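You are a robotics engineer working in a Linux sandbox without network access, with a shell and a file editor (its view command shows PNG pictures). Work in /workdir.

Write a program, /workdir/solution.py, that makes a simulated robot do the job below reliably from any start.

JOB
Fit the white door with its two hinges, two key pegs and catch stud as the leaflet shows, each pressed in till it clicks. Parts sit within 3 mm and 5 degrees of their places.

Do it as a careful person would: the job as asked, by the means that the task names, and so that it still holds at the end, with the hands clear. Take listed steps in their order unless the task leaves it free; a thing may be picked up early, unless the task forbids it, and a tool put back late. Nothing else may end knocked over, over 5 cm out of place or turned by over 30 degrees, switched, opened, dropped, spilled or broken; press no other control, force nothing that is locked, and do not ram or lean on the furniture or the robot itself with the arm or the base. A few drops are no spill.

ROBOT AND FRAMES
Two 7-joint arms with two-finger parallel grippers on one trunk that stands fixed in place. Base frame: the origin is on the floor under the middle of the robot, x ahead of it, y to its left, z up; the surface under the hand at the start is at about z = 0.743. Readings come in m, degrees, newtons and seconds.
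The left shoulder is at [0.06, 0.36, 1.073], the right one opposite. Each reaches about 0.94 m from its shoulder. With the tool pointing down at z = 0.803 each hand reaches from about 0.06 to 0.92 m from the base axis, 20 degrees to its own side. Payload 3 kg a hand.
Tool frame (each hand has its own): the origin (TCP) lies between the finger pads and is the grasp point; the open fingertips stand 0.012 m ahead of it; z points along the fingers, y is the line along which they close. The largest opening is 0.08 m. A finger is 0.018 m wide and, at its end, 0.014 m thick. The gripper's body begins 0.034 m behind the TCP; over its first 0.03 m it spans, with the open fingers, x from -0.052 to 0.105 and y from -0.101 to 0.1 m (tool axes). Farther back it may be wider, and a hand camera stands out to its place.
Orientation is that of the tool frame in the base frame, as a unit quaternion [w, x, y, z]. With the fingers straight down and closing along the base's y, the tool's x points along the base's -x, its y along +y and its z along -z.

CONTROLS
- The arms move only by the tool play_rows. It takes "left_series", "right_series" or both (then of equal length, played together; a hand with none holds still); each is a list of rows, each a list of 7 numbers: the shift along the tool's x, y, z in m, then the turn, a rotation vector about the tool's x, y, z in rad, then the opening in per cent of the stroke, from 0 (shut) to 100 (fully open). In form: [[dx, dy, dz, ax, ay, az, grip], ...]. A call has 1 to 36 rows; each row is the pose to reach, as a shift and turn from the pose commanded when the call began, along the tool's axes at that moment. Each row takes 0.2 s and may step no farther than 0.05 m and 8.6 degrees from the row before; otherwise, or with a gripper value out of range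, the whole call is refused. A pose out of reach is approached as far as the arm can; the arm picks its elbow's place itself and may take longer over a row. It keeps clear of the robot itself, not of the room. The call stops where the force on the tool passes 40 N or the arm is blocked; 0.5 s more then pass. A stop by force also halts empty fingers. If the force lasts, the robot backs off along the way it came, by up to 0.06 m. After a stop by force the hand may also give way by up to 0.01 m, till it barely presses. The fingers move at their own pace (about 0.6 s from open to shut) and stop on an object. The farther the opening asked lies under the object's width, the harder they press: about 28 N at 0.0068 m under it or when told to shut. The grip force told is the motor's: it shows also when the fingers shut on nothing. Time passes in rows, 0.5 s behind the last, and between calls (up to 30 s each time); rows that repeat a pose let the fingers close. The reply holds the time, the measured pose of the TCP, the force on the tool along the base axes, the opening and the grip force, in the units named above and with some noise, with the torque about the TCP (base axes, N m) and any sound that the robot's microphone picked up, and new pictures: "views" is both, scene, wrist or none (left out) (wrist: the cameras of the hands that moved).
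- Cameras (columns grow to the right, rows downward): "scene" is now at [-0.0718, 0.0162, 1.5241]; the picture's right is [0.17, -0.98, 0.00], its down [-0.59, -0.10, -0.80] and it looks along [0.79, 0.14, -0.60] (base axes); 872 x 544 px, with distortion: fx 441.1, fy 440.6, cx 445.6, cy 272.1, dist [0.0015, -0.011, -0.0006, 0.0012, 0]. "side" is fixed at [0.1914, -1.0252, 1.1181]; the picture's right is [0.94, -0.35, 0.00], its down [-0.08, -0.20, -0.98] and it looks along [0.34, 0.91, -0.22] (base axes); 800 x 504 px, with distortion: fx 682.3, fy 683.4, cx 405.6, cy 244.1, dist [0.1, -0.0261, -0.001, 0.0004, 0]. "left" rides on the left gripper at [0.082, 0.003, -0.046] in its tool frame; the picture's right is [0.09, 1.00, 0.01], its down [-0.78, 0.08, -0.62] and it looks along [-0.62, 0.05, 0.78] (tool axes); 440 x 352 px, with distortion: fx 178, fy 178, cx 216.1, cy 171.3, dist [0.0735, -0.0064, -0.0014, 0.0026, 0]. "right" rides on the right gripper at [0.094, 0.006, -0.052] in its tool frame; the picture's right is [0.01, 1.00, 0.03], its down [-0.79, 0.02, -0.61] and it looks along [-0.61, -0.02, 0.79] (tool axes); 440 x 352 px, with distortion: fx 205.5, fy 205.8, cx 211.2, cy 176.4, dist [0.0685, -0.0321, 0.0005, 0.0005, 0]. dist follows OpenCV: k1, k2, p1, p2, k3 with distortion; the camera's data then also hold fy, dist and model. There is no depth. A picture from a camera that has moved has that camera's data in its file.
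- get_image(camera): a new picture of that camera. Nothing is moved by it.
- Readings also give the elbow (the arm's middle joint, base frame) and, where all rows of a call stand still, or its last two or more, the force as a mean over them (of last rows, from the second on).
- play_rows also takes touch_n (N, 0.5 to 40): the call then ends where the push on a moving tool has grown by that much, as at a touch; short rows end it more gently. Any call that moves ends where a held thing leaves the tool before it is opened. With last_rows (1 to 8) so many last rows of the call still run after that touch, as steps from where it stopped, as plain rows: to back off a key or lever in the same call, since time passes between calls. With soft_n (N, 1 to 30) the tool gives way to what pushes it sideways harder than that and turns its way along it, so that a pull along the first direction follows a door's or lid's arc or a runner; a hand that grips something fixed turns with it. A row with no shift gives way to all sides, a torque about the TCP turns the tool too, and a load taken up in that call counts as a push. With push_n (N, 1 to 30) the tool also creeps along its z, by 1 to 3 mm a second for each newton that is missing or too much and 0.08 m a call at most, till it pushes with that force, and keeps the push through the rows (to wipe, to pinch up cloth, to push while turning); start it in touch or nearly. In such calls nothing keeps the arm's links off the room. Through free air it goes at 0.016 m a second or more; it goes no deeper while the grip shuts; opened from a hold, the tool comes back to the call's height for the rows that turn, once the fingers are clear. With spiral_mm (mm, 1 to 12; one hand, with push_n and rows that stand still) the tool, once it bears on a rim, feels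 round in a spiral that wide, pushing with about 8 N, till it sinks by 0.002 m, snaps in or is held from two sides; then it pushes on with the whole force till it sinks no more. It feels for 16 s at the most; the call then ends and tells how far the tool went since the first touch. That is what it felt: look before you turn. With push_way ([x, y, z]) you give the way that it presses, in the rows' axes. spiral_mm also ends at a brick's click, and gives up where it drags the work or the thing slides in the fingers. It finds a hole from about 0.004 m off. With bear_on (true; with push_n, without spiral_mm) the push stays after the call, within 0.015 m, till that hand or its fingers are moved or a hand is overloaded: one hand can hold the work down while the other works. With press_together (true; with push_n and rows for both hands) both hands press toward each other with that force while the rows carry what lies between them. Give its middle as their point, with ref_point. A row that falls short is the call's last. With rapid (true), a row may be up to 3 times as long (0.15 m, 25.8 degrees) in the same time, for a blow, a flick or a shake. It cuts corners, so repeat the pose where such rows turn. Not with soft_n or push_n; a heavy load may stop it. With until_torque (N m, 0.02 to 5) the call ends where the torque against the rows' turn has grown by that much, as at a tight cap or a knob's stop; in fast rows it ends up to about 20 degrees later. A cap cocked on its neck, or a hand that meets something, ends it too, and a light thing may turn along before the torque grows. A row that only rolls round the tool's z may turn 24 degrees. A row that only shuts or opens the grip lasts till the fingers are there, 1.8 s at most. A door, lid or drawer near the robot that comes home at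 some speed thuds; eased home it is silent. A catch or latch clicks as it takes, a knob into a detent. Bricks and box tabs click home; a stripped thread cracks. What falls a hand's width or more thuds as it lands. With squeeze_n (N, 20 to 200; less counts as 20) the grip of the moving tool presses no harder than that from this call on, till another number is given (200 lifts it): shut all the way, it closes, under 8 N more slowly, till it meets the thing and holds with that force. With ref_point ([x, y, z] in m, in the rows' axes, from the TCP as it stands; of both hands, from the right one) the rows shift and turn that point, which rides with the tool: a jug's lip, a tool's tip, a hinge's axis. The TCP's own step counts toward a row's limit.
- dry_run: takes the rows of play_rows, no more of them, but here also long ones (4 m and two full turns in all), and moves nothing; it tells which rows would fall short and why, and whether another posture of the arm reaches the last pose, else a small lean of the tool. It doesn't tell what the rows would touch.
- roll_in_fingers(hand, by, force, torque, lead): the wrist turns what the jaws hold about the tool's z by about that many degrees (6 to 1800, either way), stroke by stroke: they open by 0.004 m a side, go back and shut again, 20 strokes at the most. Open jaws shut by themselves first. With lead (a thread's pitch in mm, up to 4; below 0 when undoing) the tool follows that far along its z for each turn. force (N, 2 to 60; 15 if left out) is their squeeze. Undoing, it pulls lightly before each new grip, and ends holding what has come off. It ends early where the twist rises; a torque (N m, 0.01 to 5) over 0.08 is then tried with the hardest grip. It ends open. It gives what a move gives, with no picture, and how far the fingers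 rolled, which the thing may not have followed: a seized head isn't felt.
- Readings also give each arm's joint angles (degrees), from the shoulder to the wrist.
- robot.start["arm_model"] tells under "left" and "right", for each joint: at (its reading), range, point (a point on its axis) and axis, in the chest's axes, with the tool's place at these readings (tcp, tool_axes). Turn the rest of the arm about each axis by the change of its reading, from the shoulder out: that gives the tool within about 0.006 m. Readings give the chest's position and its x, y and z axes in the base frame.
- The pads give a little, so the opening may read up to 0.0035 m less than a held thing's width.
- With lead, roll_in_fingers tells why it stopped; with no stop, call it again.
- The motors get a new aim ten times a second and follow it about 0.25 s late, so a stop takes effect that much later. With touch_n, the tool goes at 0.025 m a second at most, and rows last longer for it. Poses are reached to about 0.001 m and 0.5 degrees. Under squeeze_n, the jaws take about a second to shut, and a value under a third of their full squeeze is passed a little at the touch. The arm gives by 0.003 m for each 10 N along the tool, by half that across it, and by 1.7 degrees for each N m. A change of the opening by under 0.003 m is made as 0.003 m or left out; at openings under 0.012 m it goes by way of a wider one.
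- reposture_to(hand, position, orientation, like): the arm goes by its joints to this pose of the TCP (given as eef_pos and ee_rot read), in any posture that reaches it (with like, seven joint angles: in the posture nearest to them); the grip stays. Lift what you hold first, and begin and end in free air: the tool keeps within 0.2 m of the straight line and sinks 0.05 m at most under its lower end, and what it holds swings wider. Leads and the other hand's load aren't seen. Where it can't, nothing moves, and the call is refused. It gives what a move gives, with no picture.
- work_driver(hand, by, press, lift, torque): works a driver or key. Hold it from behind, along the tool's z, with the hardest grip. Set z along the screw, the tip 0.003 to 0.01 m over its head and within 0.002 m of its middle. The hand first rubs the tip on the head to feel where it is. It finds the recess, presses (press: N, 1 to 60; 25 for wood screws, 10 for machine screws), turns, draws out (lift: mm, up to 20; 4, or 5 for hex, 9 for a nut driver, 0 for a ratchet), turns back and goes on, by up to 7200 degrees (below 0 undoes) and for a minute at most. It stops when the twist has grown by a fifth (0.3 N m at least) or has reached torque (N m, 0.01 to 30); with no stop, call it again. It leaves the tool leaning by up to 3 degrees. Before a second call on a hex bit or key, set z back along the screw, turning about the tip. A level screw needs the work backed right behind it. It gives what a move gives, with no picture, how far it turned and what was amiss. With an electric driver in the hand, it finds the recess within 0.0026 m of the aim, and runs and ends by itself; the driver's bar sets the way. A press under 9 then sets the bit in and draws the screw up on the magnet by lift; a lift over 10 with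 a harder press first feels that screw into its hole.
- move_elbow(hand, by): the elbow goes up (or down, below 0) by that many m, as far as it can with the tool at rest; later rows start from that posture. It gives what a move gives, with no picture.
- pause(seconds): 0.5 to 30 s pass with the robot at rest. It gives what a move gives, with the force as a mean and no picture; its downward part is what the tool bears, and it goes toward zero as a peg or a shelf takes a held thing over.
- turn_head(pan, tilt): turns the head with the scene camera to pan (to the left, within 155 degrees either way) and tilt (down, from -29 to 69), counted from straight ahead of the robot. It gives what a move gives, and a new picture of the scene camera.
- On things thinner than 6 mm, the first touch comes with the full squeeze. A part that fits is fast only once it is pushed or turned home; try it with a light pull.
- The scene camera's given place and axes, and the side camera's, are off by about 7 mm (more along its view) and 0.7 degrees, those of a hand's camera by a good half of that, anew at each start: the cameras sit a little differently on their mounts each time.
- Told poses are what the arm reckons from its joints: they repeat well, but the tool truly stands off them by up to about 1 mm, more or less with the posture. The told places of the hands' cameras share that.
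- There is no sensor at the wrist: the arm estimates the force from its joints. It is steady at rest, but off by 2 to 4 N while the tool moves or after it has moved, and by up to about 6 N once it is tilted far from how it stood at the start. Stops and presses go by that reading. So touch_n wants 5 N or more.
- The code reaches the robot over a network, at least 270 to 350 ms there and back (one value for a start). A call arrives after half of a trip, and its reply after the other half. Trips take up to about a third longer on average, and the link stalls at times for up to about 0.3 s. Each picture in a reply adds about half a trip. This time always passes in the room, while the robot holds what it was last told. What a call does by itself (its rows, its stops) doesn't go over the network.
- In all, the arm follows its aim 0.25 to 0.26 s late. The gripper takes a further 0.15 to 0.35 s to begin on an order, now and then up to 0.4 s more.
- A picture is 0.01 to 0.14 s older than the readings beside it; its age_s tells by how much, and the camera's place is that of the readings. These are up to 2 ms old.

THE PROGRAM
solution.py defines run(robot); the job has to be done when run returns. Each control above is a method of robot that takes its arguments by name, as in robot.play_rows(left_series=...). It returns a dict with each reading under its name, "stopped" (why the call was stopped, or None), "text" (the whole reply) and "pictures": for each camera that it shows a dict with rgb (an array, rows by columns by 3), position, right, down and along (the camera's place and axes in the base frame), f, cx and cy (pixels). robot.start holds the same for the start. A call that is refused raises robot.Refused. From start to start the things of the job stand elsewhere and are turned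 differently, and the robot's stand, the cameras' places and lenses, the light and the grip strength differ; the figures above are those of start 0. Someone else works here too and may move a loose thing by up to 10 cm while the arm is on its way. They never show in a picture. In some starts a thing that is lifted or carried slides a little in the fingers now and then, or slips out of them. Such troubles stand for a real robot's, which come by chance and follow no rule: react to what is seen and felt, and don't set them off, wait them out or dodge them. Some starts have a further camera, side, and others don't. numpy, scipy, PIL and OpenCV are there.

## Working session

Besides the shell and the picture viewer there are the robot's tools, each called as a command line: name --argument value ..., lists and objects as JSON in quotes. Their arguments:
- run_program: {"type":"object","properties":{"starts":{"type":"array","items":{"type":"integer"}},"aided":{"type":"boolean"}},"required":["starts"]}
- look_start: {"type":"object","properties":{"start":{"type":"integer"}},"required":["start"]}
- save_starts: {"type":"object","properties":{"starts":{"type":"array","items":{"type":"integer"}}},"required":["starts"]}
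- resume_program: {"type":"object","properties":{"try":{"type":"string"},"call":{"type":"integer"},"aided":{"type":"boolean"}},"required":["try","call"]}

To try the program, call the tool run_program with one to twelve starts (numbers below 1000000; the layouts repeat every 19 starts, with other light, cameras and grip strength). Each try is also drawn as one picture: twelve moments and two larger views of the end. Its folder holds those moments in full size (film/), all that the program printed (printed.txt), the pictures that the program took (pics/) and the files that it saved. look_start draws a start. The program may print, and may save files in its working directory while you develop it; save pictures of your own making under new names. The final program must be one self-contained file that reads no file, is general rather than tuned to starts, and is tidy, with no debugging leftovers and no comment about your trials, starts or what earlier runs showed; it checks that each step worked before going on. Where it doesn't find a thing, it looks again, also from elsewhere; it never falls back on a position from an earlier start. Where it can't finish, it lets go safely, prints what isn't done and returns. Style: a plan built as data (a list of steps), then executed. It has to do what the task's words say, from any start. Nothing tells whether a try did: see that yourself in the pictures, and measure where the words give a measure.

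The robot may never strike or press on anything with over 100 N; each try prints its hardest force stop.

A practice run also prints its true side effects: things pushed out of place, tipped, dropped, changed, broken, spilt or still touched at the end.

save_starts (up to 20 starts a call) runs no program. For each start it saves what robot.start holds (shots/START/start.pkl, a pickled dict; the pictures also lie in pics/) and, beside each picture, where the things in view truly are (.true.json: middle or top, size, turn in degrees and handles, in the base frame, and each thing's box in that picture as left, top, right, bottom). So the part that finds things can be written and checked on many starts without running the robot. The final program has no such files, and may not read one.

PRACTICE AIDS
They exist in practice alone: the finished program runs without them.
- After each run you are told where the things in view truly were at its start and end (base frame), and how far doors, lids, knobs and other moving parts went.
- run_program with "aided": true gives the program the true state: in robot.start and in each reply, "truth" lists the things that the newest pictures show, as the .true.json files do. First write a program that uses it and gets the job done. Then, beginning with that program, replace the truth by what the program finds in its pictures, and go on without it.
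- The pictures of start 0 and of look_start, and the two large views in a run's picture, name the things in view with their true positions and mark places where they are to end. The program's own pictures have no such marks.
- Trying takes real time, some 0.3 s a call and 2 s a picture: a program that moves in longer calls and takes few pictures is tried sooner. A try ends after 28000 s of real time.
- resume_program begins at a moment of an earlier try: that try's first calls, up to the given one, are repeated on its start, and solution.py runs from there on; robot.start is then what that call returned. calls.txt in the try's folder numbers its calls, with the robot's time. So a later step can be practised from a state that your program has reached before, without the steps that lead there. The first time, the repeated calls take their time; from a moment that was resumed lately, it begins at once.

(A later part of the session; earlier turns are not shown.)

```bash
cd /workdir && cat src/d_view.py src/e_find.py
```

```text
# ---------------------------------------------------------------- pictures

def told_camera(picture):
    pose = shift(*picture['position'])
    axes = np.transpose([picture['right'], picture['down'], picture['along']])
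    pose[:3, :3] = Rotation.from_matrix(axes).as_matrix()
    return pose


def sample(image, pixels, border=cv2.BORDER_REPLICATE):
    grid = np.asarray(pixels, np.float32)
    flat = grid.reshape(-1, grid.shape[-2], 2)
    return cv2.remap(image, flat, None, cv2.INTER_LINEAR, borderMode=border).reshape(grid.shape[:-1] + image.shape[2:])


class View:
    """A picture with its camera's pose and the boxes of the robot that may hide things in it."""

    def __init__(self, picture, pose, screens=()):
        self.picture, self.pose, self.screens = picture, pose, screens
        self.rgb = np.asarray(picture['rgb'], np.float32)
        self.grey = self.rgb.mean(2)
        self.size = np.array(self.grey.shape[::-1])
        self.focus = np.array([picture['f'], picture.get('fy', picture['f'])])
        self.centre = np.array([picture['cx'], picture['cy']])
        self.dist = np.array(picture.get('dist', np.zeros(5)), float)

    @property
    def eye(self):
        return self.pose[:3, 3]

    def project(self, points):
        local = (np.asarray(points) - self.eye) @ self.pose[:3, :3]
        flat = local[..., :2] / np.maximum(local[..., 2:], 1e-3)
        x, y = flat[..., 0], flat[..., 1]
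        k1, k2, p1, p2, k3 = self.dist
        r2 = x * x + y * y
        near = r2 < 3.3
        r2 = r2 * near
        gain = 1 + r2 * (k1 + r2 * (k2 + r2 * k3)) + 2 * near * (p1 * y + p2 * x)
        return np.stack([x * gain + p2 * r2, y * gain + p1 * r2], -1) * self.focus + self.centre

    def rays(self, pixels):
        flat = ((np.asarray(pixels, float) - self.centre) / self.focus).reshape(-1, 1, 2)
        flat = cv2.undistortPoints(flat, np.eye(3), self.dist).reshape(np.shape(pixels))
        return flat @ self.pose[:3, :2].T + self.pose[:3, 2]

    def on_level(self, pixels, z):
        rays = self.rays(pixels)
        return self.eye + rays * ((z - self.eye[2]) / np.minimum(rays[..., 2:], -1e-3))

    def shows(self, points, boxes=()):
        """Which points are in the picture and not behind the robot or the boxes."""
        pixels = self.project(points)
        seen = ((pixels > 3) & (pixels < self.size - 4)).all(-1)
        for box in (*self.screens, *boxes):
            seen &= ~box.hides(self.eye, points)
        return seen


def level_grid(xs, ys, z, cell):
    x, y = np.meshgrid(np.arange(*xs, cell), np.arange(*ys, cell), indexing='ij')
    return np.stack([x, y, np.full_like(x, z)], -1)


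# ---------------------------------------------------------------- finding the door

def spot_door(view, height):
    """The door's rough pose in the view's frame and how well it matches, for a table at that height."""
    cell = 0.004
    grid = level_grid((0.2, 1.3), (-0.8, 0.8), height + DOOR_TOP, cell)
    white = np.sqrt(sample(view.rgb.min(2), view.project(grid)))
    patch = level_grid((-0.22, 0.221), (-0.28, 0.281), 0, cell)

    def detail(image):
        return cv2.GaussianBlur(image, (0, 0), 1) - cv2.GaussianBlur(image, (0, 0), 4)

    seen, best = detail(white), (-1, None)
    for yaw, scale in itertools.product(range(-36, 37, 2), (0.98, 1.02)):
        local = apply(turn(Z, -yaw), patch) * scale
        drawing = (DOOR.distance(local + MM * Z) < 0).astype(np.float32)
        for x, y, bore in HOLES:
            drawing[length(local[..., :2] - (x, y)) < bore / 2] = 0
        match = cv2.matchTemplate(seen, detail(drawing), cv2.TM_CCOEFF_NORMED)
        i, j = np.unravel_index(match.argmax(), match.shape)
        if match[i, j] > best[0]:
            middle = grid[i, j] - patch[0, 0]
            best = match[i, j], shift(*middle[:2], height) @ turn(Z, yaw)
    return best


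def hole_rim(hole, grow=0.0, count=24):
    angles = np.linspace(0, 2 * np.pi, count, endpoint=False)
    ring = np.stack([np.cos(angles), np.sin(angles), 0 * angles], 1)
    return np.array([hole[0], hole[1], DOOR_TOP]) + ring * (hole[2] / 2 + grow)


def find_holes(view, slack):
    """The door's open holes in the view, as pairs of bench point and pixel."""
    cell = MM
    grid = level_grid((-0.16, 0.16), (-0.24, 0.24), DOOR_TOP, cell)
    flat = sample(view.grey, view.project(grid))
    dark = 1 - flat / np.maximum(cv2.morphologyEx(flat, cv2.MORPH_CLOSE, np.ones((45, 45))), 1)
    shown = [hole for hole in HOLES if view.shows(hole_rim(hole, 0.005)).all()]
    if len(shown) < 2:
        return []
    pattern = np.zeros_like(dark)
    for x, y, bore in shown:
        out = length(grid[..., :2] - (x, y)) - bore / 2
        for zone, sign in (((out < 0) & (out > -0.006), 1), ((out > 0) & (out < 0.004), -1)):
            pattern[zone] += sign / zone.sum()
    pad = int(slack / cell)
    match = cv2.matchTemplate(np.pad(dark, pad), pattern, cv2.TM_CCORR)
    offset = (np.array(np.unravel_index(match.argmax(), match.shape)) - pad) * cell
    pairs = []
    for hole in shown:
        centre = hole_centre(view, hole + np.r_[offset, 0])
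        if centre is not None:
            pairs.append((np.r_[hole[:2], DOOR_TOP], view.project(np.r_[centre, DOOR_TOP])))
    return pairs


def hole_centre(view, hole):
    """Where on the door's top the view shows the middle of a hole that is expected near there."""
    hole, bore = np.array(hole), hole[2]
    for reach in (0.004, 0.003, 0.0025):
        steps = np.linspace(-reach, reach, 33)
        spokes = np.stack([hole_rim(hole, max(s, -hole[2] / 2)) for s in steps], 1)
        shades = sample(view.grey, view.project(spokes))
        inner, outer = shades.min(1), np.median(shades.max(1))
        if np.median(inner) > 0.72 * outer:
            return None
        level = (outer + np.minimum(shades[:, 5], np.median(inner) * 1.3))[:, None] / 2
        past = (shades > level) & (np.arange(33) > shades.argmin(1)[:, None].clip(0, 16))
        k = past.argmax(1).clip(1, 32)
        rows = np.arange(len(k))
        share = ((level[:, 0] - shades[rows, k - 1]) / (shades[rows, k] - shades[rows, k - 1] + 1e-6)).clip(0, 1)
        rim = (spokes[rows, k - 1] + share[:, None] * (spokes[rows, k] - spokes[rows, k - 1]))[:, :2]
        fit = least_squares(lambda h: (length(rim - h[:2] * MM) - h[2] * MM / 2) / MM, hole / MM,
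                            loss='cauchy', f_scale=0.4)
        hole = fit.x * MM
    round_enough = np.quantile(np.abs(fit.fun), 0.85) < 0.6 and abs(hole[2] - bore) < 0.0015 + 0.05 * bore
    return hole[:2] if round_enough else None


def calibrate(views, bench, trust=(4, 0.5), height_doubt=30):
    """Fits the bench's pose and the error of the camera's mounting to the holes in the views.

    Returns both poses, the number of holes used and their misfit in pixels.
    """
    told, before = [told_camera(view.picture) for view in views], [view.pose for view in views]
    values = np.zeros(10)

    def place(values):
        frame, fix = bench @ nudge([*values[:3], 0, 0, values[3]]), nudge(values[4:])
        for view, camera in zip(views, told):
            view.pose = inverse(frame) @ camera @ fix
        return frame, fix

    def misfit(values):
        place(values)
        errors = [(view.project([p for p, _ in pairs]) - [q for _, q in pairs]).ravel() / 0.3
                  for view, pairs in zip(views, found) if pairs]
        return np.concatenate([*errors, values[:4] / (30, 30, height_doubt, 30), values[4:] / np.repeat(trust, 3)])

    for slack in (0.03, 0.006):
        place(values)
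        found = [find_holes(view, slack) for view in views]
        values = least_squares(misfit, values, loss='soft_l1', f_scale=2).x
    errors = misfit(values)[:-10] * 0.3
    for view, was in zip(views, before):
        view.screens = [box.moved(view.pose @ inverse(was)) for box in view.screens]
    return *place(values), len(errors) // 2, np.quantile(np.abs(errors), 0.8) if len(errors) else np.inf


# ---------------------------------------------------------------- finding the fittings

LEAST_SCORE = 0.2
SEEN = 0.18
ON_FLOOR = (10, 10, 0, 0, 0, 25)


def ramp(values, zero, one):
    return np.clip((values - zero) / (one - zero), 0, 1)


def door_white(views):
    """The colour that the door has in these views, scaled to a green of one."""
    points = level_grid((-0.11, 0.11), (-0.19, 0.19), DOOR_TOP, 0.01).reshape(-1, 3)
    colours = np.vstack([sample(view.rgb, view.project(points))[view.shows(points)] for view in views])
    colours = colours[colours.max(1) <= max(240, np.quantile(colours.max(1), 0.1))]
    return np.median((colours + 1) / (colours[:, 1:2] + 1), axis=0)


def read_cues(view, white, covers):
    """Tells for each pixel whether bare table or door is expected there, and how much it looks like each kind."""
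    size = tuple(int(n) for n in view.size)
    pixels = np.stack(np.meshgrid(np.arange(0.5, size[0], 2), np.arange(0.5, size[1], 2)), -1)
    low, high = view.on_level(pixels, 0), view.on_level(pixels, DOOR_TOP)
    door = DOOR.distance(high - 0.005 * Z) < -0.002
    for x, y, bore in HOLES:
        door &= length(high[..., :2] - (x, y)) > bore / 2 + 0.002
    table = ((low[..., 0] > TABLE_FRONT + 0.004) & (low[..., 0] < 0.4) & (np.abs(low[..., 1] + 0.1) < 0.595)
             & ~DOOR.grown(0.002).hides(view.eye, low))
    ground = np.where(door[..., None], high, low)
    bare = view.shows(ground, [box.grown(0.002) for box in (*JIG, *covers)])
    door, table = (cv2.resize((zone & bare).astype(np.uint8), size, interpolation=cv2.INTER_NEAREST) > 0
                   for zone in (door, table))
    colour = cv2.GaussianBlur(view.rgb, (0, 0), 0.6) / white.astype(np.float32) + 6
    red, tone = np.log(colour[..., 0] / colour[..., 1]), np.ones(door.shape, np.float32)
    grey = np.zeros_like(tone)
    for zone in (door, table):
        if zone.sum() > 200:
            level = np.where(zone, colour[..., 1] / np.median(colour[zone, 1]), 1)
            small = np.clip(100 * level[::4, ::4], 0, 255).astype(np.uint8)
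            nearest = ndimage.distance_transform_edt(~zone[::4, ::4], return_distances=False, return_indices=True)
            small = cv2.medianBlur(np.where(zone[::4, ::4], small, cv2.medianBlur(small, 21)[tuple(nearest)]), 25)
            tone[zone] = (100 * level / np.maximum(cv2.resize(small, size), 1))[zone]
    if table.sum() > 200:
        grey = table * ramp(red / min(np.median(red[table]), -0.15), 0.65, 0.25)
    wood, dark = ramp(red, 0.06, 0.22), ramp(tone, 0.75, 0.45)
    other = ramp(red, 0.34, 0.22)
    view.known = (door | table).astype(np.float32)
    view.cues = {PEG: wood,
                 STUD: np.maximum(dark, grey * ramp(tone, 1.0, 0.8)) * (1 - wood),
                 HINGE: np.maximum.reduce([grey, ramp(tone, 1.3, 1.7), dark * (0.5 + 0.5 * door)]) * other}


def outline(view, kind, pose, count=270):
    """Points on the part's outline in the view (in the part's frame), with their outward normals in the picture."""
    corners = np.split(view.project(apply(pose, kind.points)), np.cumsum([len(p) for p in kind.pieces])[:-1])
    shapes = list(zip(range(len(corners)), kind.pieces, corners))
    if kind.creased:
        bar = kind.boxes[0]
        eye = apply(inverse(pose @ bar.pose), view.eye)
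        facing = np.abs(eye) > bar.half + 0.2 * length(eye)
        axis = np.argmax(np.where(facing, np.sign(eye) * pose[2, :3], -2))
        face = np.sign(kind.pieces[0][:, axis] - bar.pose[axis, 3]) == np.sign(eye[axis])
        shapes.append((0, kind.pieces[0][face], corners[0][face]))
    starts, ends, normals, owners, planes = [], [], [], [], []
    for k, piece, pixels in shapes:
        hull = cv2.convexHull(pixels.astype(np.float32), returnPoints=False).ravel()
        sides = pixels[np.roll(hull, -1)] - pixels[hull]
        starts.append(piece[hull])
        ends.append(piece[np.roll(hull, -1)])
        normals.append(sides[:, ::-1] * (1, -1))
        owners.append(np.full(len(hull), k))
        outward = normals[-1] / (length(sides)[:, None] + 1e-9)
        planes.append((k, outward, (outward * pixels[hull]).sum(1)))
    starts, ends, normals, owners = (np.concatenate(x) for x in (starts, ends, normals, owners))
    run = np.cumsum(length(normals))
    marks = np.linspace(0, run[-1], count, endpoint=False)
    side = np.searchsorted(run, marks, side='right')
    share = 1 - (run[side] - marks) / length(normals[side])
    points = starts[side] + share[:, None] * (ends[side] - starts[side])
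    pixels, keep = view.project(apply(pose, points)), np.ones(len(points), bool)
    for k, outward, offsets in planes:
        keep &= (owners[side] == k) | ((pixels @ outward.T - offsets).max(1) > 0.15)
    return points[keep], (normals[side] / length(normals[side])[:, None])[keep]


def trace(view, kind, pose, covers, reach, by_colour):
    """Seeks the part's true outline across the expected one.

    Returns the outline's points and normals, where each was found, how clear its edge is and how well its colours fit.
    """
    points, normals = outline(view, kind, pose)
    toward = view.eye - apply(pose, kind.middle)
    seen = view.shows(apply(pose, points) + 0.02 * toward, covers)
    points, normals = points[seen], normals[seen]
    if len(points) < 8:
        return None
    reach = max(reach * view.focus[0] / length(toward), 1.5)
    steps = 0.5 * np.arange(-int(2 * reach) - 6, int(2 * reach) + 7)
    lines = view.project(apply(pose, points))[:, None] + steps[:, None] * normals[:, None]
    along = normals[:, None, ::-1] * (1, -1)
    colours = np.log(np.mean([sample(view.rgb, lines + k * along) for k in (-1, 0, 1)], axis=0) + 60)
    edge = length(ndimage.gaussian_filter1d(colours, 1.2, axis=1, order=1)) / 0.03
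    known = sample(view.known, lines)
    cue = (sample(view.cues[kind].astype(np.float32), lines) - 0.5) * known
    contrast = ndimage.correlate1d(cue, [1] * 6 + [0] + [-1] * 6, axis=1, mode='nearest') / 6
    merit = np.tanh(edge / 3) * (1 + 0.6 * contrast) + by_colour * contrast
    merit *= np.exp(-0.5 * (steps / reach) ** 2) * (np.abs(steps) <= reach)
    rows, k = np.arange(len(points)), merit.argmax(1).clip(2, len(steps) - 3)
    k += np.stack([edge[rows, k + n] for n in (-1, 0, 1)]).argmax(0) - 1
    before, peak, after = (edge[rows, k + n] for n in (-1, 0, 1))
    finer = np.clip((after - before) / (2 * np.maximum(2 * peak - before - after, 1e-6)), -1, 1)
    found = lines[rows, k] + 0.5 * finer[:, None] * normals
    return points, normals, found, np.tanh(peak), contrast[:, len(steps) // 2], seen.mean()


def fit_part(views, part, covers, freedom, frame=None, reaches=(6, 4, 2.5, 1.5)):
    """Moves the part till its outline matches the views.

    `freedom` tells how far (mm, degrees) it may go along and about the axes of `frame`.
    """
    frame = shift(*part.middle) if frame is None else frame
    freedom, local = np.array(freedom, float), inverse(frame) @ part.pose
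    free, values = np.flatnonzero(freedom), np.zeros(6)

    def misfit(values):
        pose = frame @ nudge(values) @ local
        return np.concatenate([((view.project(apply(pose, t[0])) - t[2]) * t[1]).sum(1) for view, t in traces])

    for reach in reaches:
        pose = frame @ nudge(values) @ local
        traces = [(view, trace(view, part.kind, pose, covers, reach * MM, 0.2 * max(reach - 2, 0))) for view in views]
        traces = [(view, t) for view, t in traces if t]
        if not traces:
            return Part(part.kind, part.pose, part.rest, 0.0)
        clear = np.concatenate([t[3] for _, t in traces])
        errors = misfit(values)
        slopes = np.stack([(misfit(values + 0.1 * np.eye(6)[k]) - errors) / 0.1 for k in free], 1)
        change, prior = np.zeros(len(free)), 1 / freedom[free] ** 2
        for scale in (1, 0.6, 0.4, 0.3):
            weights = clear / (1 + ((errors + slopes @ change) / (scale * reach)) ** 2)
            change = -np.linalg.solve((slopes.T * weights) @ slopes + np.diag(prior),
                                      (slopes.T * weights) @ errors + prior * values[free])
        values[free] += change
    on_edge = np.mean(clear * np.exp(-0.5 * (misfit(values) / 0.6) ** 2))
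    in_colour = np.concatenate([t[4] for _, t in traces]).mean()
    amount = min(1.0, sum(t[5] for _, t in traces) / 0.6)
    return Part(part.kind, frame @ nudge(values) @ local, part.rest, amount * (on_edge + in_colour) / 2)


def likely_places(views, kind, xs, ys, count):
    """The resting parts that best explain the colours seen within these bounds."""
    cell, pad = 0.002, 0.06
    grid = level_grid((xs[0] - pad, xs[1] + pad), (ys[0] - pad, ys[1] + pad), 0, cell)
    grid[DOOR.distance(grid + MM * Z) < 0, 2] = (PANEL_TOP + DOOR_TOP) / 2
    places = []
    for rest, pose in enumerate(kind.rests):
        standing = abs(pose[2, 2]) > 0.9
        total, weight = 0, 0.7
        for height in (0.1, 0.5, 0.8) if standing else (0.55,):
            points = grid + height * apply(pose, kind.points)[:, 2].max() * Z
            for view in views:
                pixels = view.project(points)
                known = sample(view.known, pixels, cv2.BORDER_CONSTANT)
                total, weight = total + known * sample(view.cues[kind].astype(np.float32), pixels), weight + known
        yaws, matches = range(0, 360, 30 if standing else 10), []
        for yaw in yaws:
            shape = np.zeros((61, 61), np.uint8)
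            for piece in kind.pieces[:1] if standing and kind is HINGE else kind.pieces:
                corners = (apply(turn(Z, yaw) @ pose, piece)[:, 1::-1] + pad) / cell
                cv2.fillConvexPoly(shape, cv2.convexHull((16 * corners).astype(np.int32)), 1, shift=4)
            ring = cv2.dilate(shape, np.ones((7, 7))) - shape
            stencil = (shape / shape.sum() - 0.7 * ring / ring.sum()).astype(np.float32)
            matches.append(cv2.matchTemplate(total / weight, stencil, cv2.TM_CCORR))
        best, best_yaw = np.max(matches, axis=0), np.argmax(matches, axis=0)
        peaks = np.argwhere((best == ndimage.maximum_filter(best, 9)) & (best > 0.15))
        for i, j in sorted(peaks, key=lambda ij: -best[tuple(ij)])[:count]:
            x, y = grid[i, j, :2] + pad
            flips = (0, 180) if not standing else (0, 60, 120, 180, 240, 300) if kind is HINGE else (0,)
            places += [Part(kind, kind.resting(x, y, yaws[best_yaw[i, j]] + flip, rest), rest) for flip in flips]
    return places


def overlap(a, b):
    """Whether two parts would have to share their room."""
    cores = [np.vstack([apply(box.pose, np.outer((-0.6, 0, 0.6), Z * box.half)) for box in part.boxes()])
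             for part in (a, b)]
    return min(clearance(cores[0][None], b.boxes())[0], clearance(cores[1][None], a.boxes())[0]) < -MM


def find_parts(views, kinds, xs, ys, covers, count=4):
    """The resting parts of these kinds within the bounds, the clearest first."""
    fits = []
    for kind in kinds:
        for guess in likely_places(views, kind, xs, ys, count):
            near = sorted((view for view in views if view.shows(guess.middle)),
                          key=lambda view: length(view.eye - guess.middle))
            fits.append(fit_part(near[:4], guess, covers, (10, 10, 1, 0, 0, 25)))
    parts = []
    for part in sorted(fits, key=lambda part: -part.score):
        if part.score > LEAST_SCORE and not any(overlap(part, other) for other in parts):
            parts.append(part)
    return parts


def find_leaflet(views):
    """The pose of the middle of the leaflet's lower edge."""
    board = turn(Y, LEAFLET_LEAN)
    rim = [((0, y, 0), -Z) for y in np.linspace(-0.2, 0.2, 21)]
    rim += [((0, 0.21 * side, z), side * Y) for z in np.linspace(0.01, 0.2, 8) for side in (-1, 1)]
    points, outward = (np.array(x, float) for x in zip(*rim))
    whites = [np.log(view.rgb.min(2) + 30) for view in views]

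    def merit(guesses, width):
        poses = np.array([shift(x, y) @ turn(Z, yaw) @ board for x, y, yaw in guesses])
        inside, outside = (apply(poses, points + s * width * outward) for s in (-1, 1))
        total = 0
        for view, white in zip(views, whites):
            seen = view.shows(apply(poses, points), [DOOR.grown(0.002)]) & ~DOOR.hides(view.eye, outside)
            step = sample(white, view.project(inside)) - sample(white, view.project(outside))
            total = total + (seen * np.clip(step, -0.5, 0.5)).sum(1)
        return total

    best = np.array([0.23, 0, 0])
    for counts, steps in (((11, 5, 6), (0.01, 0.04, 3)), ((2, 5, 2), (0.004, 0.008, 1)), ((2, 2, 2), (0.001, 0.003, 0.3))):
        guesses = best + np.array(list(itertools.product(*(range(-n, n + 1) for n in counts)))) * steps
        best = guesses[merit(guesses, 0.002 + steps[0]).argmax()]
    return shift(*best[:2]) @ turn(Z, best[2])
```

```bash
cd /workdir && cat src/f_cell.py src/g_grips.py src/h_skills.py src/i_main.py
```

```text
# ---------------------------------------------------------------- the work cell

class Cell:
    """The robot's latest readings and what is known about the things on the bench."""

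    def __init__(self, robot):
        self.robot, self.state = robot, robot.start
        self.arms = {name: Arm(self, name) for name in ('left', 'right')}
        self.leaflet = LEAFLET.grown(np.array([0.02, 0.15, 0])).moved(shift(0.16))
        self.unseen = [WORK_AREA]
        self.loose, self.fitted, self.mishaps = [], [], []
        self.clicked = False

    def call(self, control, **arguments):
        try:
            self.state = getattr(self.robot, control)(**arguments)
        except self.robot.Refused as refusal:
            raise Trouble(f'{control} was refused: {refusal}') from refusal
        self.clicked |= bool(re.search(r'heard:.*(snap|click)', self.state['text']))
        return self.state

    def obstacles(self, without=None):
        parts = [box for part in self.loose + self.fitted if part is not without for box in part.boxes()]
        return [TABLE, PANELS, *RAILS, *JIG, *ROOM, self.leaflet, *self.unseen, *parts]

    def covers(self):
        """What stays put and may hide a loose part."""
        return [self.leaflet, *(box for part in self.fitted for box in part.boxes())]

    def best_arm(self, reaches, part):
        """The arm and the reach that are best for working on the part."""
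        found = [(arm, reach) for arm in self.arms.values()
                 for reach in arm.feasible(reaches, self.obstacles(part), SNUG, 5)]
        if not found:
            raise Trouble(f'neither hand gets at the {part.kind.name}')
        return min(found, key=lambda pair: pair[0].effort(pair[1]))

    def study(self, arm, view):
        read_cues(view, arm.white, self.covers())
        return view


def find_door(cell):
    """Takes the arms out of the head's view and finds the door roughly."""
    for arm in cell.arms.values():
        arm.move(shift(0.36, 0.35 * arm.side - 0.05, 1.1) @ DOWN, pace=0.04)
        arm.home = arm.joints
    pan = cell.state['head pan, tilt'][0]
    for swing, tilt in ((0, 42), (-15, 36), (15, 48)):
        picture = cell.call('turn_head', pan=pan + swing, tilt=tilt)['pictures']['scene']
        view = View(picture, told_camera(picture))
        match, bench = spot_door(view, TABLE_HEIGHT)
        if match > 0.4:
            for arm in cell.arms.values():
                arm.bench = calibrate([view], bench, (7, 0.7), 8)[0]
            return
    raise Trouble('the door is not to be seen')


def measure_door(cell, name):
    """Measures the door, and how the camera sits, with one hand: by the holes and by a touch."""
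    arm = cell.arms[name]
    sights = [(0, 0, 0.3, 0, -10), (-0.03, 0, 0.17, 0, -10), (0.03, 0.05, 0.22, -70, 0),
              (-0.03, 0, 0.17, -150, 0), (-0.02, 0, 0.18, 60, 0), (0.06, 0.07, 0.2, 0, 10)]
    views = []
    for swing in (0, 25):
        views += [arm.look([x, y * arm.side, DOOR_TOP], distance, yaw * arm.side + swing, tilt, 10)
                  for x, y, distance, yaw, tilt in sights]
        bench, _, count, misfit = calibrate(views, arm.bench)
        if count >= 20 and misfit < 0.5:
            break
    else:
        raise Trouble(f"the {name} camera does not make out the door's holes")
    arm.bench, arm.white = bench, door_white(views)
    arm.move(opening=0)
    spots = [shift(x, y * arm.side, DOOR_TOP + FINGERTIP) @ DOWN for x, y in ((-0.1, 0.06), (-0.1, 0.15))]
    reach = arm.choose([Reach(k, from_above(spot), 0) for k, spot in enumerate(spots)], ROOM, 0)
    arm.travel(reach.posture)
    if not arm.lower(reach.way[1], 0.007, 0.007):
        raise Trouble('the door is not felt where it is seen')
    arm.move(wait=6, push_n=TOUCH)
    rise = arm.pose[2, 3] - reach.way[1][2, 3]
    arm.move(reach.way[0])
    arm.move(opening=STROKE)
    if abs(rise) < 0.005:
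        arm.bench, arm.lens_fix = calibrate(views, bench @ shift(z=rise), height_doubt=0.15)[:2]
    if arm.other.white is None:
        arm.other.bench = arm.bench
    note('measured', name, count, misfit, rise, arm.bench[:3, 3])


def survey(cell):
    """Looks the whole bench over for the fittings that are still loose."""
    sights = [(-0.06, 0.06, 0, -15), (0.12, 0.08, 0, 0), (0, 0.3, -50, -15),
              (-0.08, 0.3, 0, -15), (0.1, 0.3, 0, -15), (0, 0.3, 50, -15)]
    views = {}
    for arm in cell.arms.values():
        arm.move(opening=STROKE)
        views[arm] = [arm.look([x, y * arm.side, 0], 0.26, yaw * arm.side, tilt, 10) for x, y, yaw, tilt in sights]
    every = [view for some in views.values() for view in some]
    cell.leaflet = LEAFLET.moved(find_leaflet(every))
    for arm, some in views.items():
        for view in some:
            cell.study(arm, view)
    found = find_parts(every, list(COUNTS), (-0.21, 0.3), (-0.5, 0.5), cell.covers() + JIG + RAILS, 6)
    cell.loose = []
    for kind, count in COUNTS.items():
        missing = count - sum(part.kind is kind for part in cell.fitted)
        cell.loose += [part for part in found if part.kind is kind][:missing]
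    cell.unseen = []
    note('views', views, cell)
    note('survey', found[:9])


# ---------------------------------------------------------------- grips, and how to get from one to the next

@dataclass(eq=False)
class Grip:
    """The tool's pose in a part's frame, and the part's width between the pads."""
    tool: np.ndarray
    width: float
    cost: float = 0.0
    inserts: bool = False


@dataclass(eq=False)
class Carry:
    """One leg of a part's way into the door."""
    arm: Arm
    grip: Grip
    place: Part


def pads_at(x, z, slant, flip, roll=0.0):
    """The tool with its pads' middle at (x, z) mm; it comes from a part's free end at a slant of 0, from +x at 90."""
    return shift(x * MM, 0, z * MM) @ turn(Z, roll) @ turn(Y, slant) @ DOWN @ turn(Z, flip) @ shift(z=-PAD_MIDDLE)


def off_floor(kind, tool):
    """The tool, raised till its fingertips clear what the part lies on."""
    tips = np.vstack([box.corners() for box in finger_boxes(0.024)[::3]])
    return shift(x=max(0, FLOOR_GAP - apply(kind.rests[0] @ tool, tips)[:, 2].min())) @ tool


def round_grips(kind, firm, others):
    """Grips on a turned part: across it at the given (station, width) pairs, or from end to end."""
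    grips = []
    for flip in (0, 180):
        grips += [Grip(off_floor(kind, pads_at(0, firm[0], slant, flip)), firm[1] * MM, 0, True) for slant in (30, 40)]
        for (k, (z, width)), slant, roll in itertools.product(enumerate(others), range(45, 136, 15), (-10, 0, 10)):
            tool = off_floor(kind, pads_at(0, z, slant, flip, roll))
            grips.append(Grip(tool, width * MM, 0.6 * min(k, 1) + abs(slant - 90) / 200 + abs(roll) / 20))
        for swing, aside in itertools.product(range(-45, 46, 15), (-4, 0, 4)):
            tool = shift(0, aside * MM) @ pads_at(0, kind.tall / MM / 2, 90, flip + 90, swing)
            grips.append(Grip(off_floor(kind, tool), kind.tall, 1.0 + abs(swing) / 200 + abs(aside) / 15))
    return grips


def hinge_grips():
    """Grips on the hinge's arm: on a lying one, and from above on one that stands."""
    grips = []
    for flip in (0, 180):
        for z, slant in itertools.product((42, 57, 72), range(57, 148, 15)):
            grips.append(Grip(off_floor(HINGE, pads_at(8, z, slant, flip)), 17 * MM, abs(slant - 72) / 200))
        for slant, (roll, width) in itertools.product((-40, -28, -15, 0, 15, 28, 40), ((0, 17), (90, 15))):
            grips.append(Grip(pads_at(8, 64, slant, flip, roll), width * MM, abs(slant) / 100 + roll / 450, True))
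    return grips


GRIPS = {STUD: round_grips(STUD, (20, 16), [(17, 16), (33, 10.5), (1, 6.7)]),
         PEG: round_grips(PEG, (29.5, 13), [(31, 13), (49, 21), (10, 18), (1, 9.7)]),
         HINGE: hinge_grips()}


def free_places(cell, part):
    """Where on the door the part may be set down to be gripped anew."""
    kind = part.kind
    spots = [(0, y, yaw, 0) for y in (-0.089, 0.089) for yaw in range(0, 360, 45)]
    if kind is HINGE:
        spots += [(x, y, yaw, 1) for x in (-0.035, 0.02) for y in (-0.095, 0.095) for yaw in range(0, 360, 30)]
    else:
        spots += [(-0.1, y, yaw, 0) for y in (-0.12, -0.06, 0.06, 0.12) for yaw in (-20, 0, 20)]
    others = [box for other in cell.loose + cell.fitted if other is not part for box in other.boxes()]
    places = [Part(kind, kind.resting(*spot), spot[3]) for spot in spots]
    return [place for place in places if clearance(place.skin()[None], others)[0] > 0.02]


def ways_to_take(part, grip):
    """Reaches for the grip, also cramped ones and ones askew, after which the closing fingers turn the part."""
    tool, reaches = part.pose @ grip.tool, []
    skews = (0, -12, 12) if grip.inserts or grip.width > 0.03 else (0, -12, 12, -25, 25, -38, 38)
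    for skew, (play, cost) in itertools.product(skews, ((0.007, 0), (0.0035, 0.8), (0.002, 2.2))):
        pose = shift(*tool[:3, 3]) @ turn(Z, skew) @ shift(*-tool[:3, 3]) @ tool
        opening = grip.width + 2 * play + 0.03 * abs(np.tan(np.radians(skew)))
        reaches.append(Reach(2 * grip.cost + cost + abs(skew) / 9, from_above(pose), opening, (part, grip)))
    return reaches


def ways_to_put(place, grip, spins=(0,)):
    return [Reach(grip.cost, from_above(place.pose @ turn(Z, spin) @ grip.tool),
                  min(grip.width + 0.02, STROKE), (place, grip)) for spin in spins]


def entry_depth(kind, grip):
    """How far the part can go into its hole before the fingers come down on the door."""
    tips = np.vstack([box.corners() for box in finger_boxes(grip.width)])
    return min(kind.sunk, apply(grip.tool, tips)[:, 2].min() - FLOOR_GAP)


def ways_to_insert(seat, grip):
    reaches = ways_to_put(seat, grip, (0,) if seat.kind is HINGE else range(0, 360, 15))
    short = shift(z=seat.kind.sunk - entry_depth(seat.kind, grip))
    return [replace(reach, way=[reach.way[0], short @ reach.way[1]]) for reach in reaches]


def cheapest_chain(links, starts, goals):
    """The cheapest chain of nodes from a start to a goal, over links (node, node, cost) that go both ways."""
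    best = {start: (0.0, [start]) for start in starts}
    for _ in range(8):
        for a, b, cost in links:
            for here, there in ((a, b), (b, a)):
                if here in best and best[here][0] + cost < best.get(there, (np.inf,))[0]:
                    best[there] = best[here][0] + cost, best[here][1] + [there]
    return min((best[goal] for goal in goals if goal in best), key=lambda found: found[0], default=(np.inf, []))


def plan_carries(cell, part, seat=None):
    """The cost and the legs of the best way of a part into its seat or, without one, onto the door."""
    boxes, links = cell.obstacles(part), []
    places = free_places(cell, part)
    inserting = [grip for grip in GRIPS[part.kind] if grip.inserts]
    for arm in cell.arms.values():
        takes = arm.feasible([reach for grip in GRIPS[part.kind] for reach in ways_to_take(part, grip)],
                             boxes, SNUG, 24)
        takes += arm.feasible([reach for grip in inserting for reach in ways_to_take(part, grip)[:2]], boxes, SNUG)
        plain = sorted((grip for grip in GRIPS[part.kind] if not grip.inserts), key=lambda grip: grip.cost)[:6]
        grips = dict.fromkeys([reach.note[1] for reach in takes] + inserting + plain)
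        puts = [reach for place in places for grip in grips for reach in ways_to_put(place, grip)]
        if seat:
            puts += [reach for grip in inserting for reach in ways_to_insert(seat, grip)]
        for reach in takes + arm.feasible(puts, boxes, SNUG):
            place, grip = reach.note
            links.append((place, (arm, grip), 1 + reach.cost + 0.7 * cell.mishaps.count((arm, grip))))
    cost, chain = cheapest_chain(links, [part], [seat] if seat else [p for p in places if p.rest == 0])
    return cost, [Carry(*hold, place) for hold, place in zip(chain[1::2], chain[2::2])]


# ---------------------------------------------------------------- handling a part

def take(cell, arm, grip, part):
    """Goes over the part, follows it if it lies a little differently, grips it and lifts it."""
    arm.move(opening=grip.width + 0.028)
    for _ in range(4):
        reach = arm.choose(ways_to_take(part, grip), cell.obstacles(part), SNUG)
        arm.travel(reach.posture)
        seen = fit_part([cell.study(arm, arm.snap())], part, cell.covers() + JIG + RAILS, ON_FLOOR)
        note('hover', arm, part, seen)
        if seen.score < SEEN:
            raise Trouble(f'the {part.kind.name} is not where it was')
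        tool = inverse(part.pose) @ reach.way[1]
        moved, part.pose = strayed(part, seen), seen.pose
        if moved < 0.002:
            break
    else:
        raise Trouble(f'the {part.kind.name} does not keep still')
    above, goal = from_above(part.pose @ tool)
    arm.move(above, reach.opening, wait=3)
    if arm.lower(goal, 0.004, 0):
        if arm.pose[2, 3] > goal[2, 3] + 0.0025:
            raise Trouble(f'the fingers met something beside the {part.kind.name}')
        arm.move(shift(z=FLOOR_GAP) @ arm.pose)
    arm.move(opening=0, wait=2)
    note('shut', arm, grip.width)
    if not max(grip.width - 0.0055, 0.003) < arm.reading('width') < grip.width + 0.002:
        arm.move(opening=reach.opening, wait=2)
        raise Trouble(f'the {part.kind.name} is not squarely between the fingers')
    cell.loose.remove(part)
    arm.load = Part(part.kind, inverse(grip.tool))
    arm.move(above, pace=0.008)
    check_load(cell, arm)


def check_load(cell, arm):
    """Looks at how the part sits in the fingers."""
    view = cell.study(arm, arm.snap(-0.0015))
    if arm.reading('width') < 0.003:
        raise Trouble(f'the {arm.load.kind.name} has slipped out')
    held = Part(arm.load.kind, arm.pose @ arm.load.pose)
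    seen = fit_part([view], held, [], (4, 1, 4, 1, 10, 1), arm.pose)
    note('held', arm, held, seen, view)


def set_down(cell, arm, grip, place):
    """Sets the held part down and lets go of it, slowly, so that it neither rolls nor topples."""
    reach = arm.choose(ways_to_put(place, grip), cell.obstacles(), SNUG)
    arm.travel(reach.posture)
    check_load(cell, arm)
    above, goal = from_above(place.pose @ inverse(arm.load.pose))
    arm.lower(goal, 0.004, 0.004)
    note('down', arm, goal)
    arm.move(opening=arm.reading('width') + 0.004, wait=4)
    arm.load = None
    cell.loose.append(place)
    arm.move(opening=reach.opening, wait=2)
    arm.move(above, pace=0.008)


def push_down(cell, arm, forces, **options):
    """Pushes straight down, harder and harder, till a click is heard."""
    for force in forces:
        if not cell.clicked:
            arm.move(wait=10, push_n=force, push_way=(-arm.pose[2, :3]).tolist(), **options)
            note('push', arm, force)


def insert(cell, arm, grip, seat):
    """Brings the held part into its hole, pushes it as far as the fingers can go, and lets go."""
    kind = seat.kind
    reach = arm.choose(ways_to_insert(seat, grip), cell.obstacles(), SNUG)
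    arm.travel(reach.posture)
    check_load(cell, arm)
    goal = reach.way[1] @ inverse(arm.load.pose @ grip.tool)
    entry = entry_depth(kind, grip)

    def depth():
        return entry + goal[2, 3] - arm.pose[2, 3]

    cell.clicked = False
    arm.move(shift(z=entry + 0.012) @ goal, pace=0.006, touch_n=TOUCH)
    arm.lower(goal, entry + 0.003, 0)
    note('entered', arm, goal, depth())
    if depth() < 0.005:
        push_down(cell, arm, [12], spiral_mm=5)
    if depth() < 0.005:
        raise Trouble(f'the {kind.name} does not go into its hole')
    if entry >= kind.sunk:
        push_down(cell, arm, [18, 25, 30])
    note('inserted', arm, goal, depth())
    offset = arm.pose[:2, 3] - goal[:2, 3]
    arm.move(opening=reach.opening, wait=3)
    arm.load = None
    arm.move(shift(z=HOVER) @ arm.pose, pace=0.008)
    return offset


def press_home(cell, seat):
    """Presses on the top of a part that stands in its hole, with a fingertip, till it clicks."""
    top = apply(seat.pose, [8 * MM * (seat.kind is HINGE), 0, seat.kind.tall])
    reaches = [Reach(abs(tilt) / 10, from_above(shift(*top) @ attitude(yaw, tilt) @ shift(0, -0.005, -FINGERTIP)), 0)
               for yaw in range(0, 360, 30) for tilt in (0, 12, 24, 36)]
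    arm, reach = cell.best_arm(reaches, seat)
    arm.move(opening=0)
    arm.travel(reach.posture)
    touched = arm.lower(reach.way[1], 0.012, 0.004)
    note('top', arm, reach.way[1])
    if touched:
        push_down(cell, arm, [12, 18, 25, 30])
    note('top', arm, reach.way[1])
    arm.move(reach.way[0], pace=0.008)


def let_go(cell):
    """Sets down what the hands hold, and takes them up from the work."""
    for arm in cell.arms.values():
        if arm.load and arm.reading('width') < 0.003:
            arm.load = None
        if arm.pose[2, 3] < 0.12:
            arm.move(shift(z=HOVER) @ arm.pose, pace=0.008)
        if arm.load:
            grip = Grip(inverse(arm.load.pose), arm.reading('width'))
            reaches = [reach for place in free_places(cell, arm.load) for reach in ways_to_put(place, grip)]
            set_down(cell, arm, grip, arm.choose(reaches, cell.obstacles(), SNUG).note[0])
    cell.unseen = [WORK_AREA]


def fit(cell, kind, hole):
    """Fits one part of that kind into the hole."""
    seat = Part(kind, kind.seat(hole))
    if cell.unseen:
        survey(cell)
    plans = [(*plan_carries(cell, part, seat), part) for part in cell.loose if part.kind is kind]
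    _, carries, part = min(plans, key=lambda plan: plan[0], default=(0, [], None))
    note('plan', carries)
    if not carries:
        raise Trouble('no way')
    for carry in carries:
        take(cell, carry.arm, carry.grip, part)
        part = carry.place
        (insert if part is seat else set_down)(cell, carry.arm, carry.grip, part)
    cell.fitted.append(seat)
    if not cell.clicked:
        press_home(cell, seat)
    note('RESULT', kind.name, cell.clicked)


# ---------------------------------------------------------------- the plan

PLAN = [
    ('find the door', find_door),
    ('measure the door with the right hand', measure_door, 'right'),
    ('measure the door with the left hand', measure_door, 'left'),
    ('find the fittings', survey),
    ('fit the catch stud', fit, STUD, STUD_HOLE),
    ('fit the far key peg', fit, PEG, PEG_HOLES[0]),
    ('fit the near key peg', fit, PEG, PEG_HOLES[1]),
    ('fit the right hinge', fit, HINGE, CUP_HOLES[0]),
    ('fit the left hinge', fit, HINGE, CUP_HOLES[1]),
]


def run(robot):
    cell = Cell(robot)
    for title, action, *arguments in PLAN:
        for _ in range(4):
            try:
                action(cell, *arguments)
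                break
            except Trouble as trouble:
                print(f'{title}: {trouble}')
                let_go(cell)
        else:
            print(f'Not done: {title}.')
    for arm in cell.arms.values():
        arm.park()
```

```bash
cd /workdir && cat dev/dbg.py dev/off.py dev/show.py dev/sv.py dev/util.py dev/mklay.py; ls runs; ls runs/012_start0
```

```text
# ======== development only ========
import pickle, time
np.set_printoptions(suppress=True, precision=4, linewidth=200)
_LOG=[]; _SV=[]; _TR=[]; _CELL=[]; _N=[0]
def _brief(r):
    keys=('clock','left_','right_','chest','head pan','left joints','right joints','stops so far')
    t=' | '.join(l for l in r['text'].split('\n') if not l.startswith(keys))
    return t.replace('the force on the tool changed by as much as was asked','touch').split('; the commanded')[0]
def _truth(arm,part):
    t=[x for x in arm.cell.state.get('truth',[]) if x['name']==part.kind.name]
    if not t: return ''
    x=min(t,key=lambda x:length(apply(inverse(arm.bench),x['centre'])-part.middle))
    return f"true{((apply(inverse(arm.bench@part.pose),x['centre'])-part.kind.middle)/MM).round(1)} dtilt {x['tilt']-angle_between(part.pose[:3,2],Z):.0f}"
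def _gs(g):
    t=g.tool; p=apply(t,[0,0,PAD_MIDDLE])/MM
    return f"w{g.width/MM:.0f}z{p[2]:.0f}a{np.degrees(np.arctan2(-t[0,2],-t[2,2])):.0f}/{np.degrees(np.arcsin(t[1,2])):.0f}"
def _s(x):
    if isinstance(x,Part): return f"{x.kind.name[-4:].strip()}{x.rest}({x.middle[0]/MM:.0f},{x.middle[1]/MM:.0f},{heading(x.pose[:3,0] if abs(x.pose[2,2])>0.9 else -x.pose[:3,2]):.0f})"+(f"{x.score:.2f}" if x.score else '')
    if isinstance(x,Carry): return f"{x.arm.name[0]}:{_gs(x.grip)}->{_s(x.place)}"
    if isinstance(x,list): return ' '.join(_s(y) for y in x)
    if isinstance(x,(float,np.floating)): return f'{x:.4g}'
    return str(x)
def _rel(a,b):
    d=inverse(a.pose)@b.pose
    return f"d{((apply(d,a.kind.middle)-a.kind.middle)/MM).round(1)} r{np.degrees(rotvec(d)).round(1)}"
def note(tag,*a):
    head=f'{_N[0]:4d} {tag}'
    if tag=='views':
        c=a[1]; arm=c.arms['left']
        _SV.append(dict(views=[(v.picture,v.pose,[(b.pose,b.half) for b in v.screens],k.white) for k,vs in a[0].items() for v in vs],fitted=[(p.kind.name,p.pose) for p in c.fitted],bench=arm.bench,truth=list({(t['name'],tuple(t['centre'])):t for tt in _TR[-12:] for t in tt}.values())))
    elif tag in('hover','held'):
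        arm,p,q=a[:3]; print(head,arm.name[0],_s(q),_rel(p,q),_truth(arm,p),'w',arm.reading('width'))
        v=arm.cell._last; _LOG.append((f'{tag}{_N[0]}',v.picture,v.pose,[(b.pose,b.half) for b in v.screens],arm.white,p.kind.name,p.pose,q.pose,arm.pose,arm.bench,arm.cell.state.get('truth')))
    elif a and isinstance(a[0],Arm):
        arm=a[0]; rest=[((arm.pose[:3,3]-x[:3,3])/MM).round(1) if isinstance(x,np.ndarray) and x.shape==(4,4) else x for x in a[1:]]
        print(head,arm.name[0],*[_s(x) for x in rest],'F',arm.force.round(0),'w',arm.reading('width'),_brief(arm.cell.state))
    else: print(head,*[_s(x) for x in a])
_call,_study,_run=Cell.call,Cell.study,run
def _c(self,control,**k):
    _N[0]+=1; r=_call(self,control,**k); b=_brief(r)
    if k.get('views'): _TR.append(r.get('truth',[]))
    if ('heard' in b or r['stopped']) and not k.get('push_n') and not (k.get('touch_n') and b.endswith('touch') and 'heard' not in b): print(f'{_N[0]:4d} !!',control,b)
    return r
def _st(self,arm,view):
    self._last=view; return _study(self,arm,view)
Cell.call,Cell.study=_c,_st
def run(robot):
    t=time.process_time()
    try: _run(robot)
    finally:
        pickle.dump(_LOG,open('log.pkl','wb')); pickle.dump(_SV,open('sv.pkl','wb')); print('cpu',round(time.process_time()-t))
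from core import *
import pickle,time,sys
np.set_printoptions(suppress=True,precision=3)
LAY=pickle.load(open('/workdir/dev/layouts.pkl','rb')); K={k.name:k for k in COUNTS}
class Rb: pass
def mkcell(s):
    r=Rb(); r.start=pickle.load(open(f'/workdir/shots/{s}/start.pkl','rb')); c=Cell(r); L=LAY[s]
    for a in c.arms.values():
        a.home=a.solve((shift(0.36, 0.35 * a.side - 0.05, 1.1) @ DOWN)[None],a.joints[None],30)[0][0]; a.bench=L['bench']
    c.leaflet=LEAFLET.moved(L['leaflet']); c.unseen=[]
    for n,p in L['parts']:
        k=K[n]; m=apply(p,k.middle); c.loose.append(Part(k,k.resting(m[0],m[1],heading(-p[:3,2]))))
    return c
def gs(g):
    t=g.tool; p=apply(t,[0,0,PAD_MIDDLE])/MM
    return f"w{g.width/MM:.0f}z{p[2]:.0f}a{np.degrees(np.arctan2(-t[0,2],-t[2,2])):.0f}/{np.degrees(np.arcsin(t[1,2])):.0f}"
def cs(c): return f"{c.arm.name[0]}:{gs(c.grip)}->({c.place.middle[0]/MM:.0f},{c.place.middle[1]/MM:.0f},r{c.place.rest},{heading(-c.place.pose[:3,2] if c.place.rest==0 else c.place.pose[:3,0]):.0f})"
if __name__=='__main__':
  for s in map(int,sys.argv[1:]):
    c=mkcell(s)
    for kind,hole in [(STUD,STUD_HOLE)]+[(PEG,h) for h in PEG_HOLES]+[(HINGE,h) for h in CUP_HOLES]:
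        t=time.time(); seat=Part(kind,kind.seat(hole),9)
        res=[(*plan_carries(c,p,seat),p) for p in c.loose if p.kind is kind]
        cost,ch,p=min(res,key=lambda r:r[0])
        print(s,kind.name[-4:],f'{time.time()-t:.0f}s',np.round([r[0] for r in res],1),' '.join(cs(x).split('->')[0] if x.place is seat else cs(x) for x in ch),flush=True)
        c.loose.remove(p); c.fitted.append(seat)
from logs import *
import sys,re
K={k.name:k for k in COUNTS}
def entries(run):
    for f in sorted(glob.glob(f'/workdir/runs/{run}/log.pkl')):
        for tag,pic,pose,sc,white,kn,p,q,tool,bench,truth in pickle.load(open(f,'rb')):
            v=View(pic,pose,[Box(*b) for b in sc])
            yield dict(run=f.split('/')[-2],tag=tag,v=v,white=white,kind=K[kn],p=Part(K[kn],p),q=Part(K[kn],q),tool=tool,bench=bench,truth=truth)
if __name__=='__main__':
    ims=[]
    for e in entries(sys.argv[1]):
        if not re.search(sys.argv[2],e['tag']+' '+e['kind'].name): continue
        r=int(sys.argv[3]); im=draw(e['v'],[e['p'],e['q']],r,int(sys.argv[4])); cv2.putText(im,e['run'][9:]+' '+e['tag'],(5,15),0,0.5,(0,255,255)); ims.append(im)
    montage(ims[:24],min(len(ims),1900//ims[0].shape[1]))
from logs import *
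import sys
K={k.name:k for k in COUNTS}
def surveys(run):
    for f in sorted(glob.glob(f'/workdir/runs/{run}/sv.pkl')):
        last=None
        for n,d in enumerate(pickle.load(open(f,'rb'))):
            key=sorted(tuple(np.round(t['centre'],2)) for t in d['truth'] if t['name'] in K)
            if key==last: continue
            last=key
            vs=[]
            for pic,pose,sc,w in d['views']:
                v=View(pic,pose,[Box(*b) for b in sc]); v.white=w; vs.append(v)
            fitted=[Part(K[n_],p) for n_,p in d['fitted']]
            tr=[(K[t['name']],apply(inverse(d['bench']),t['centre']),t['tilt']) for t in d['truth'] if t['name'] in K]
            tr=[t for t in tr if not any(length(t[1]-p.middle)<0.006 for p in fitted)]
            tr=[t for i,t in enumerate(tr) if not any(length(t[1]-u[1])<0.004 for u in tr[:i])]
            yield f.split('/')[-2],n,vs,fitted,tr
if __name__=='__main__':
    ims=[]
    for run,n,vs,fitted,tr in surveys('012_start[0135]'):
        on=[t for t in tr if t[0] is HINGE and abs(t[1][1])<0.2]
        if not on: continue
        print(run,n,[((t[1]/MM).round(),t[2]) for t in on])
        for t in on[:1]:
            for v in sorted(vs,key=lambda v:length(v.eye-t[1]))[:2]:
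                read_cues(v,v.white,[]); c=v.project(t[1]); r=55; M=np.array([[2,0,2*(r-c[0])],[0,2,2*(r-c[1])]])
                cu=(np.stack([v.cues[k] for k in(STUD,HINGE,PEG)],-1)*v.known[...,None]*255+(1-v.known[...,None])*80).astype(np.uint8)
                ims+=[cv2.warpAffine(np.ascontiguousarray(x),M,(4*r,4*r),flags=cv2.INTER_CUBIC) for x in (v.picture['rgb'][...,::-1],cu)]
    montage(ims[:32],8)
import numpy as np, cv2, pickle, json, glob
from lib0 import *
def proj(c,P):
    P=np.asarray(P,float)-c['position']
    z=P@c['along']; x=P@c['right']/z; y=P@c['down']/z
    k1,k2,p1,p2,k3=c['dist']; r2=x*x+y*y; d=1+k1*r2+k2*r2**2+k3*r2**3
    u=c['f']*(x*d+2*p1*x*y+p2*(r2+2*x*x))+c['cx']; v=c['fy']*(y*d+p1*(r2+2*y*y)+2*p2*x*y)+c['cy']
    bad=(z<=0)|(r2>3)
    return np.stack([np.where(bad,-99,u),np.where(bad,-99,v)],-1)
def ray(c,uv):
    K=np.array([[c['f'],0,c['cx']],[0,c['fy'],c['cy']],[0,0,1]])
    n=cv2.undistortPoints(np.array(uv,float).reshape(-1,1,2),K,np.array(c['dist'])).reshape(-1,2)
    return n[:,:1]*c['right']+n[:,1:]*c['down']+c['along']
def onz(c,uv,z):
    d=ray(c,uv); return c['position']+d*((z-c['position'][2])/d[:,2:])
def truth(s):
    T={}
    for f in glob.glob(f'/workdir/shots/{s}/pics/*.true.json'):
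        for t in json.load(open(f))['things']: T[(t['name'],tuple(t['centre']))]=t
    return list(T.values())
def start(s): return pickle.load(open(f'/workdir/shots/{s}/start.pkl','rb'))
def doorpose(s):
    d=[t for t in truth(s%19) if 'door' in t['name']][0]
    return np.array([*d['centre'][:2],d['foot_top_z'][0]]),rot(Z,d['yaw']+90)
def ortho(c,o,R,xr,yr,z,res):
    xs=np.arange(xr[1],xr[0],-res); ys=np.arange(yr[1],yr[0],-res)
    G=np.stack([*np.meshgrid(xs,ys,indexing='ij'),np.full((len(xs),len(ys)),z)],-1)
    uv=proj(c,G@R.T+o).astype(np.float32)
    return cv2.remap(c['rgb'][:,:,::-1].copy(),uv[...,0],uv[...,1],cv2.INTER_CUBIC)
from logs import *
out={}
for s in S:
    log=load(s)
    lf=find_leaflet([v for h in('left','right') for v in (log[h]['cal'][0],log[h]['survey'][1])]); cov=[LEAFLET.moved(lf)]; parts=[]
    for h,kinds,ys in(('right',[STUD,PEG],(-0.5,0.0)),('left',[HINGE],(0,0.5))):
        d=log[h]; w=door_white(d['cal'])
        for v in d['survey']: v.screens=[b.grown(0.002) for b in v.screens]; read_cues(v,w,cov)
        ps=find_parts(d['survey'],kinds,(-0.21,0.28),ys,cov+JIG+RAILS)
        for k in kinds: parts+=[(k.name,p.pose) for p in ps if p.kind is k][:COUNTS[k]]
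    out[s]=dict(bench=log['left']['bench'],leaflet=lf,parts=parts)
pickle.dump(out,open('layouts.pkl','wb'))
002_start1
003_start1
004_start1
006_start1
007_start0
007_start12
007_start13
007_start14
007_start15
007_start2
007_start3
007_start4
007_start5
007_start6
007_start7
007_start9
008_start10
008_start11
008_start16
008_start17
008_start18
008_start8
009_start0
009_start3
010_start3
011_start17
011_start3
012_start0
012_start1
012_start2
012_start3
012_start4
012_start5
013_start3
calls.txt
film
film.png
log.pkl
notes.txt
pics
printed.txt
solution.py
sv.pkl
```

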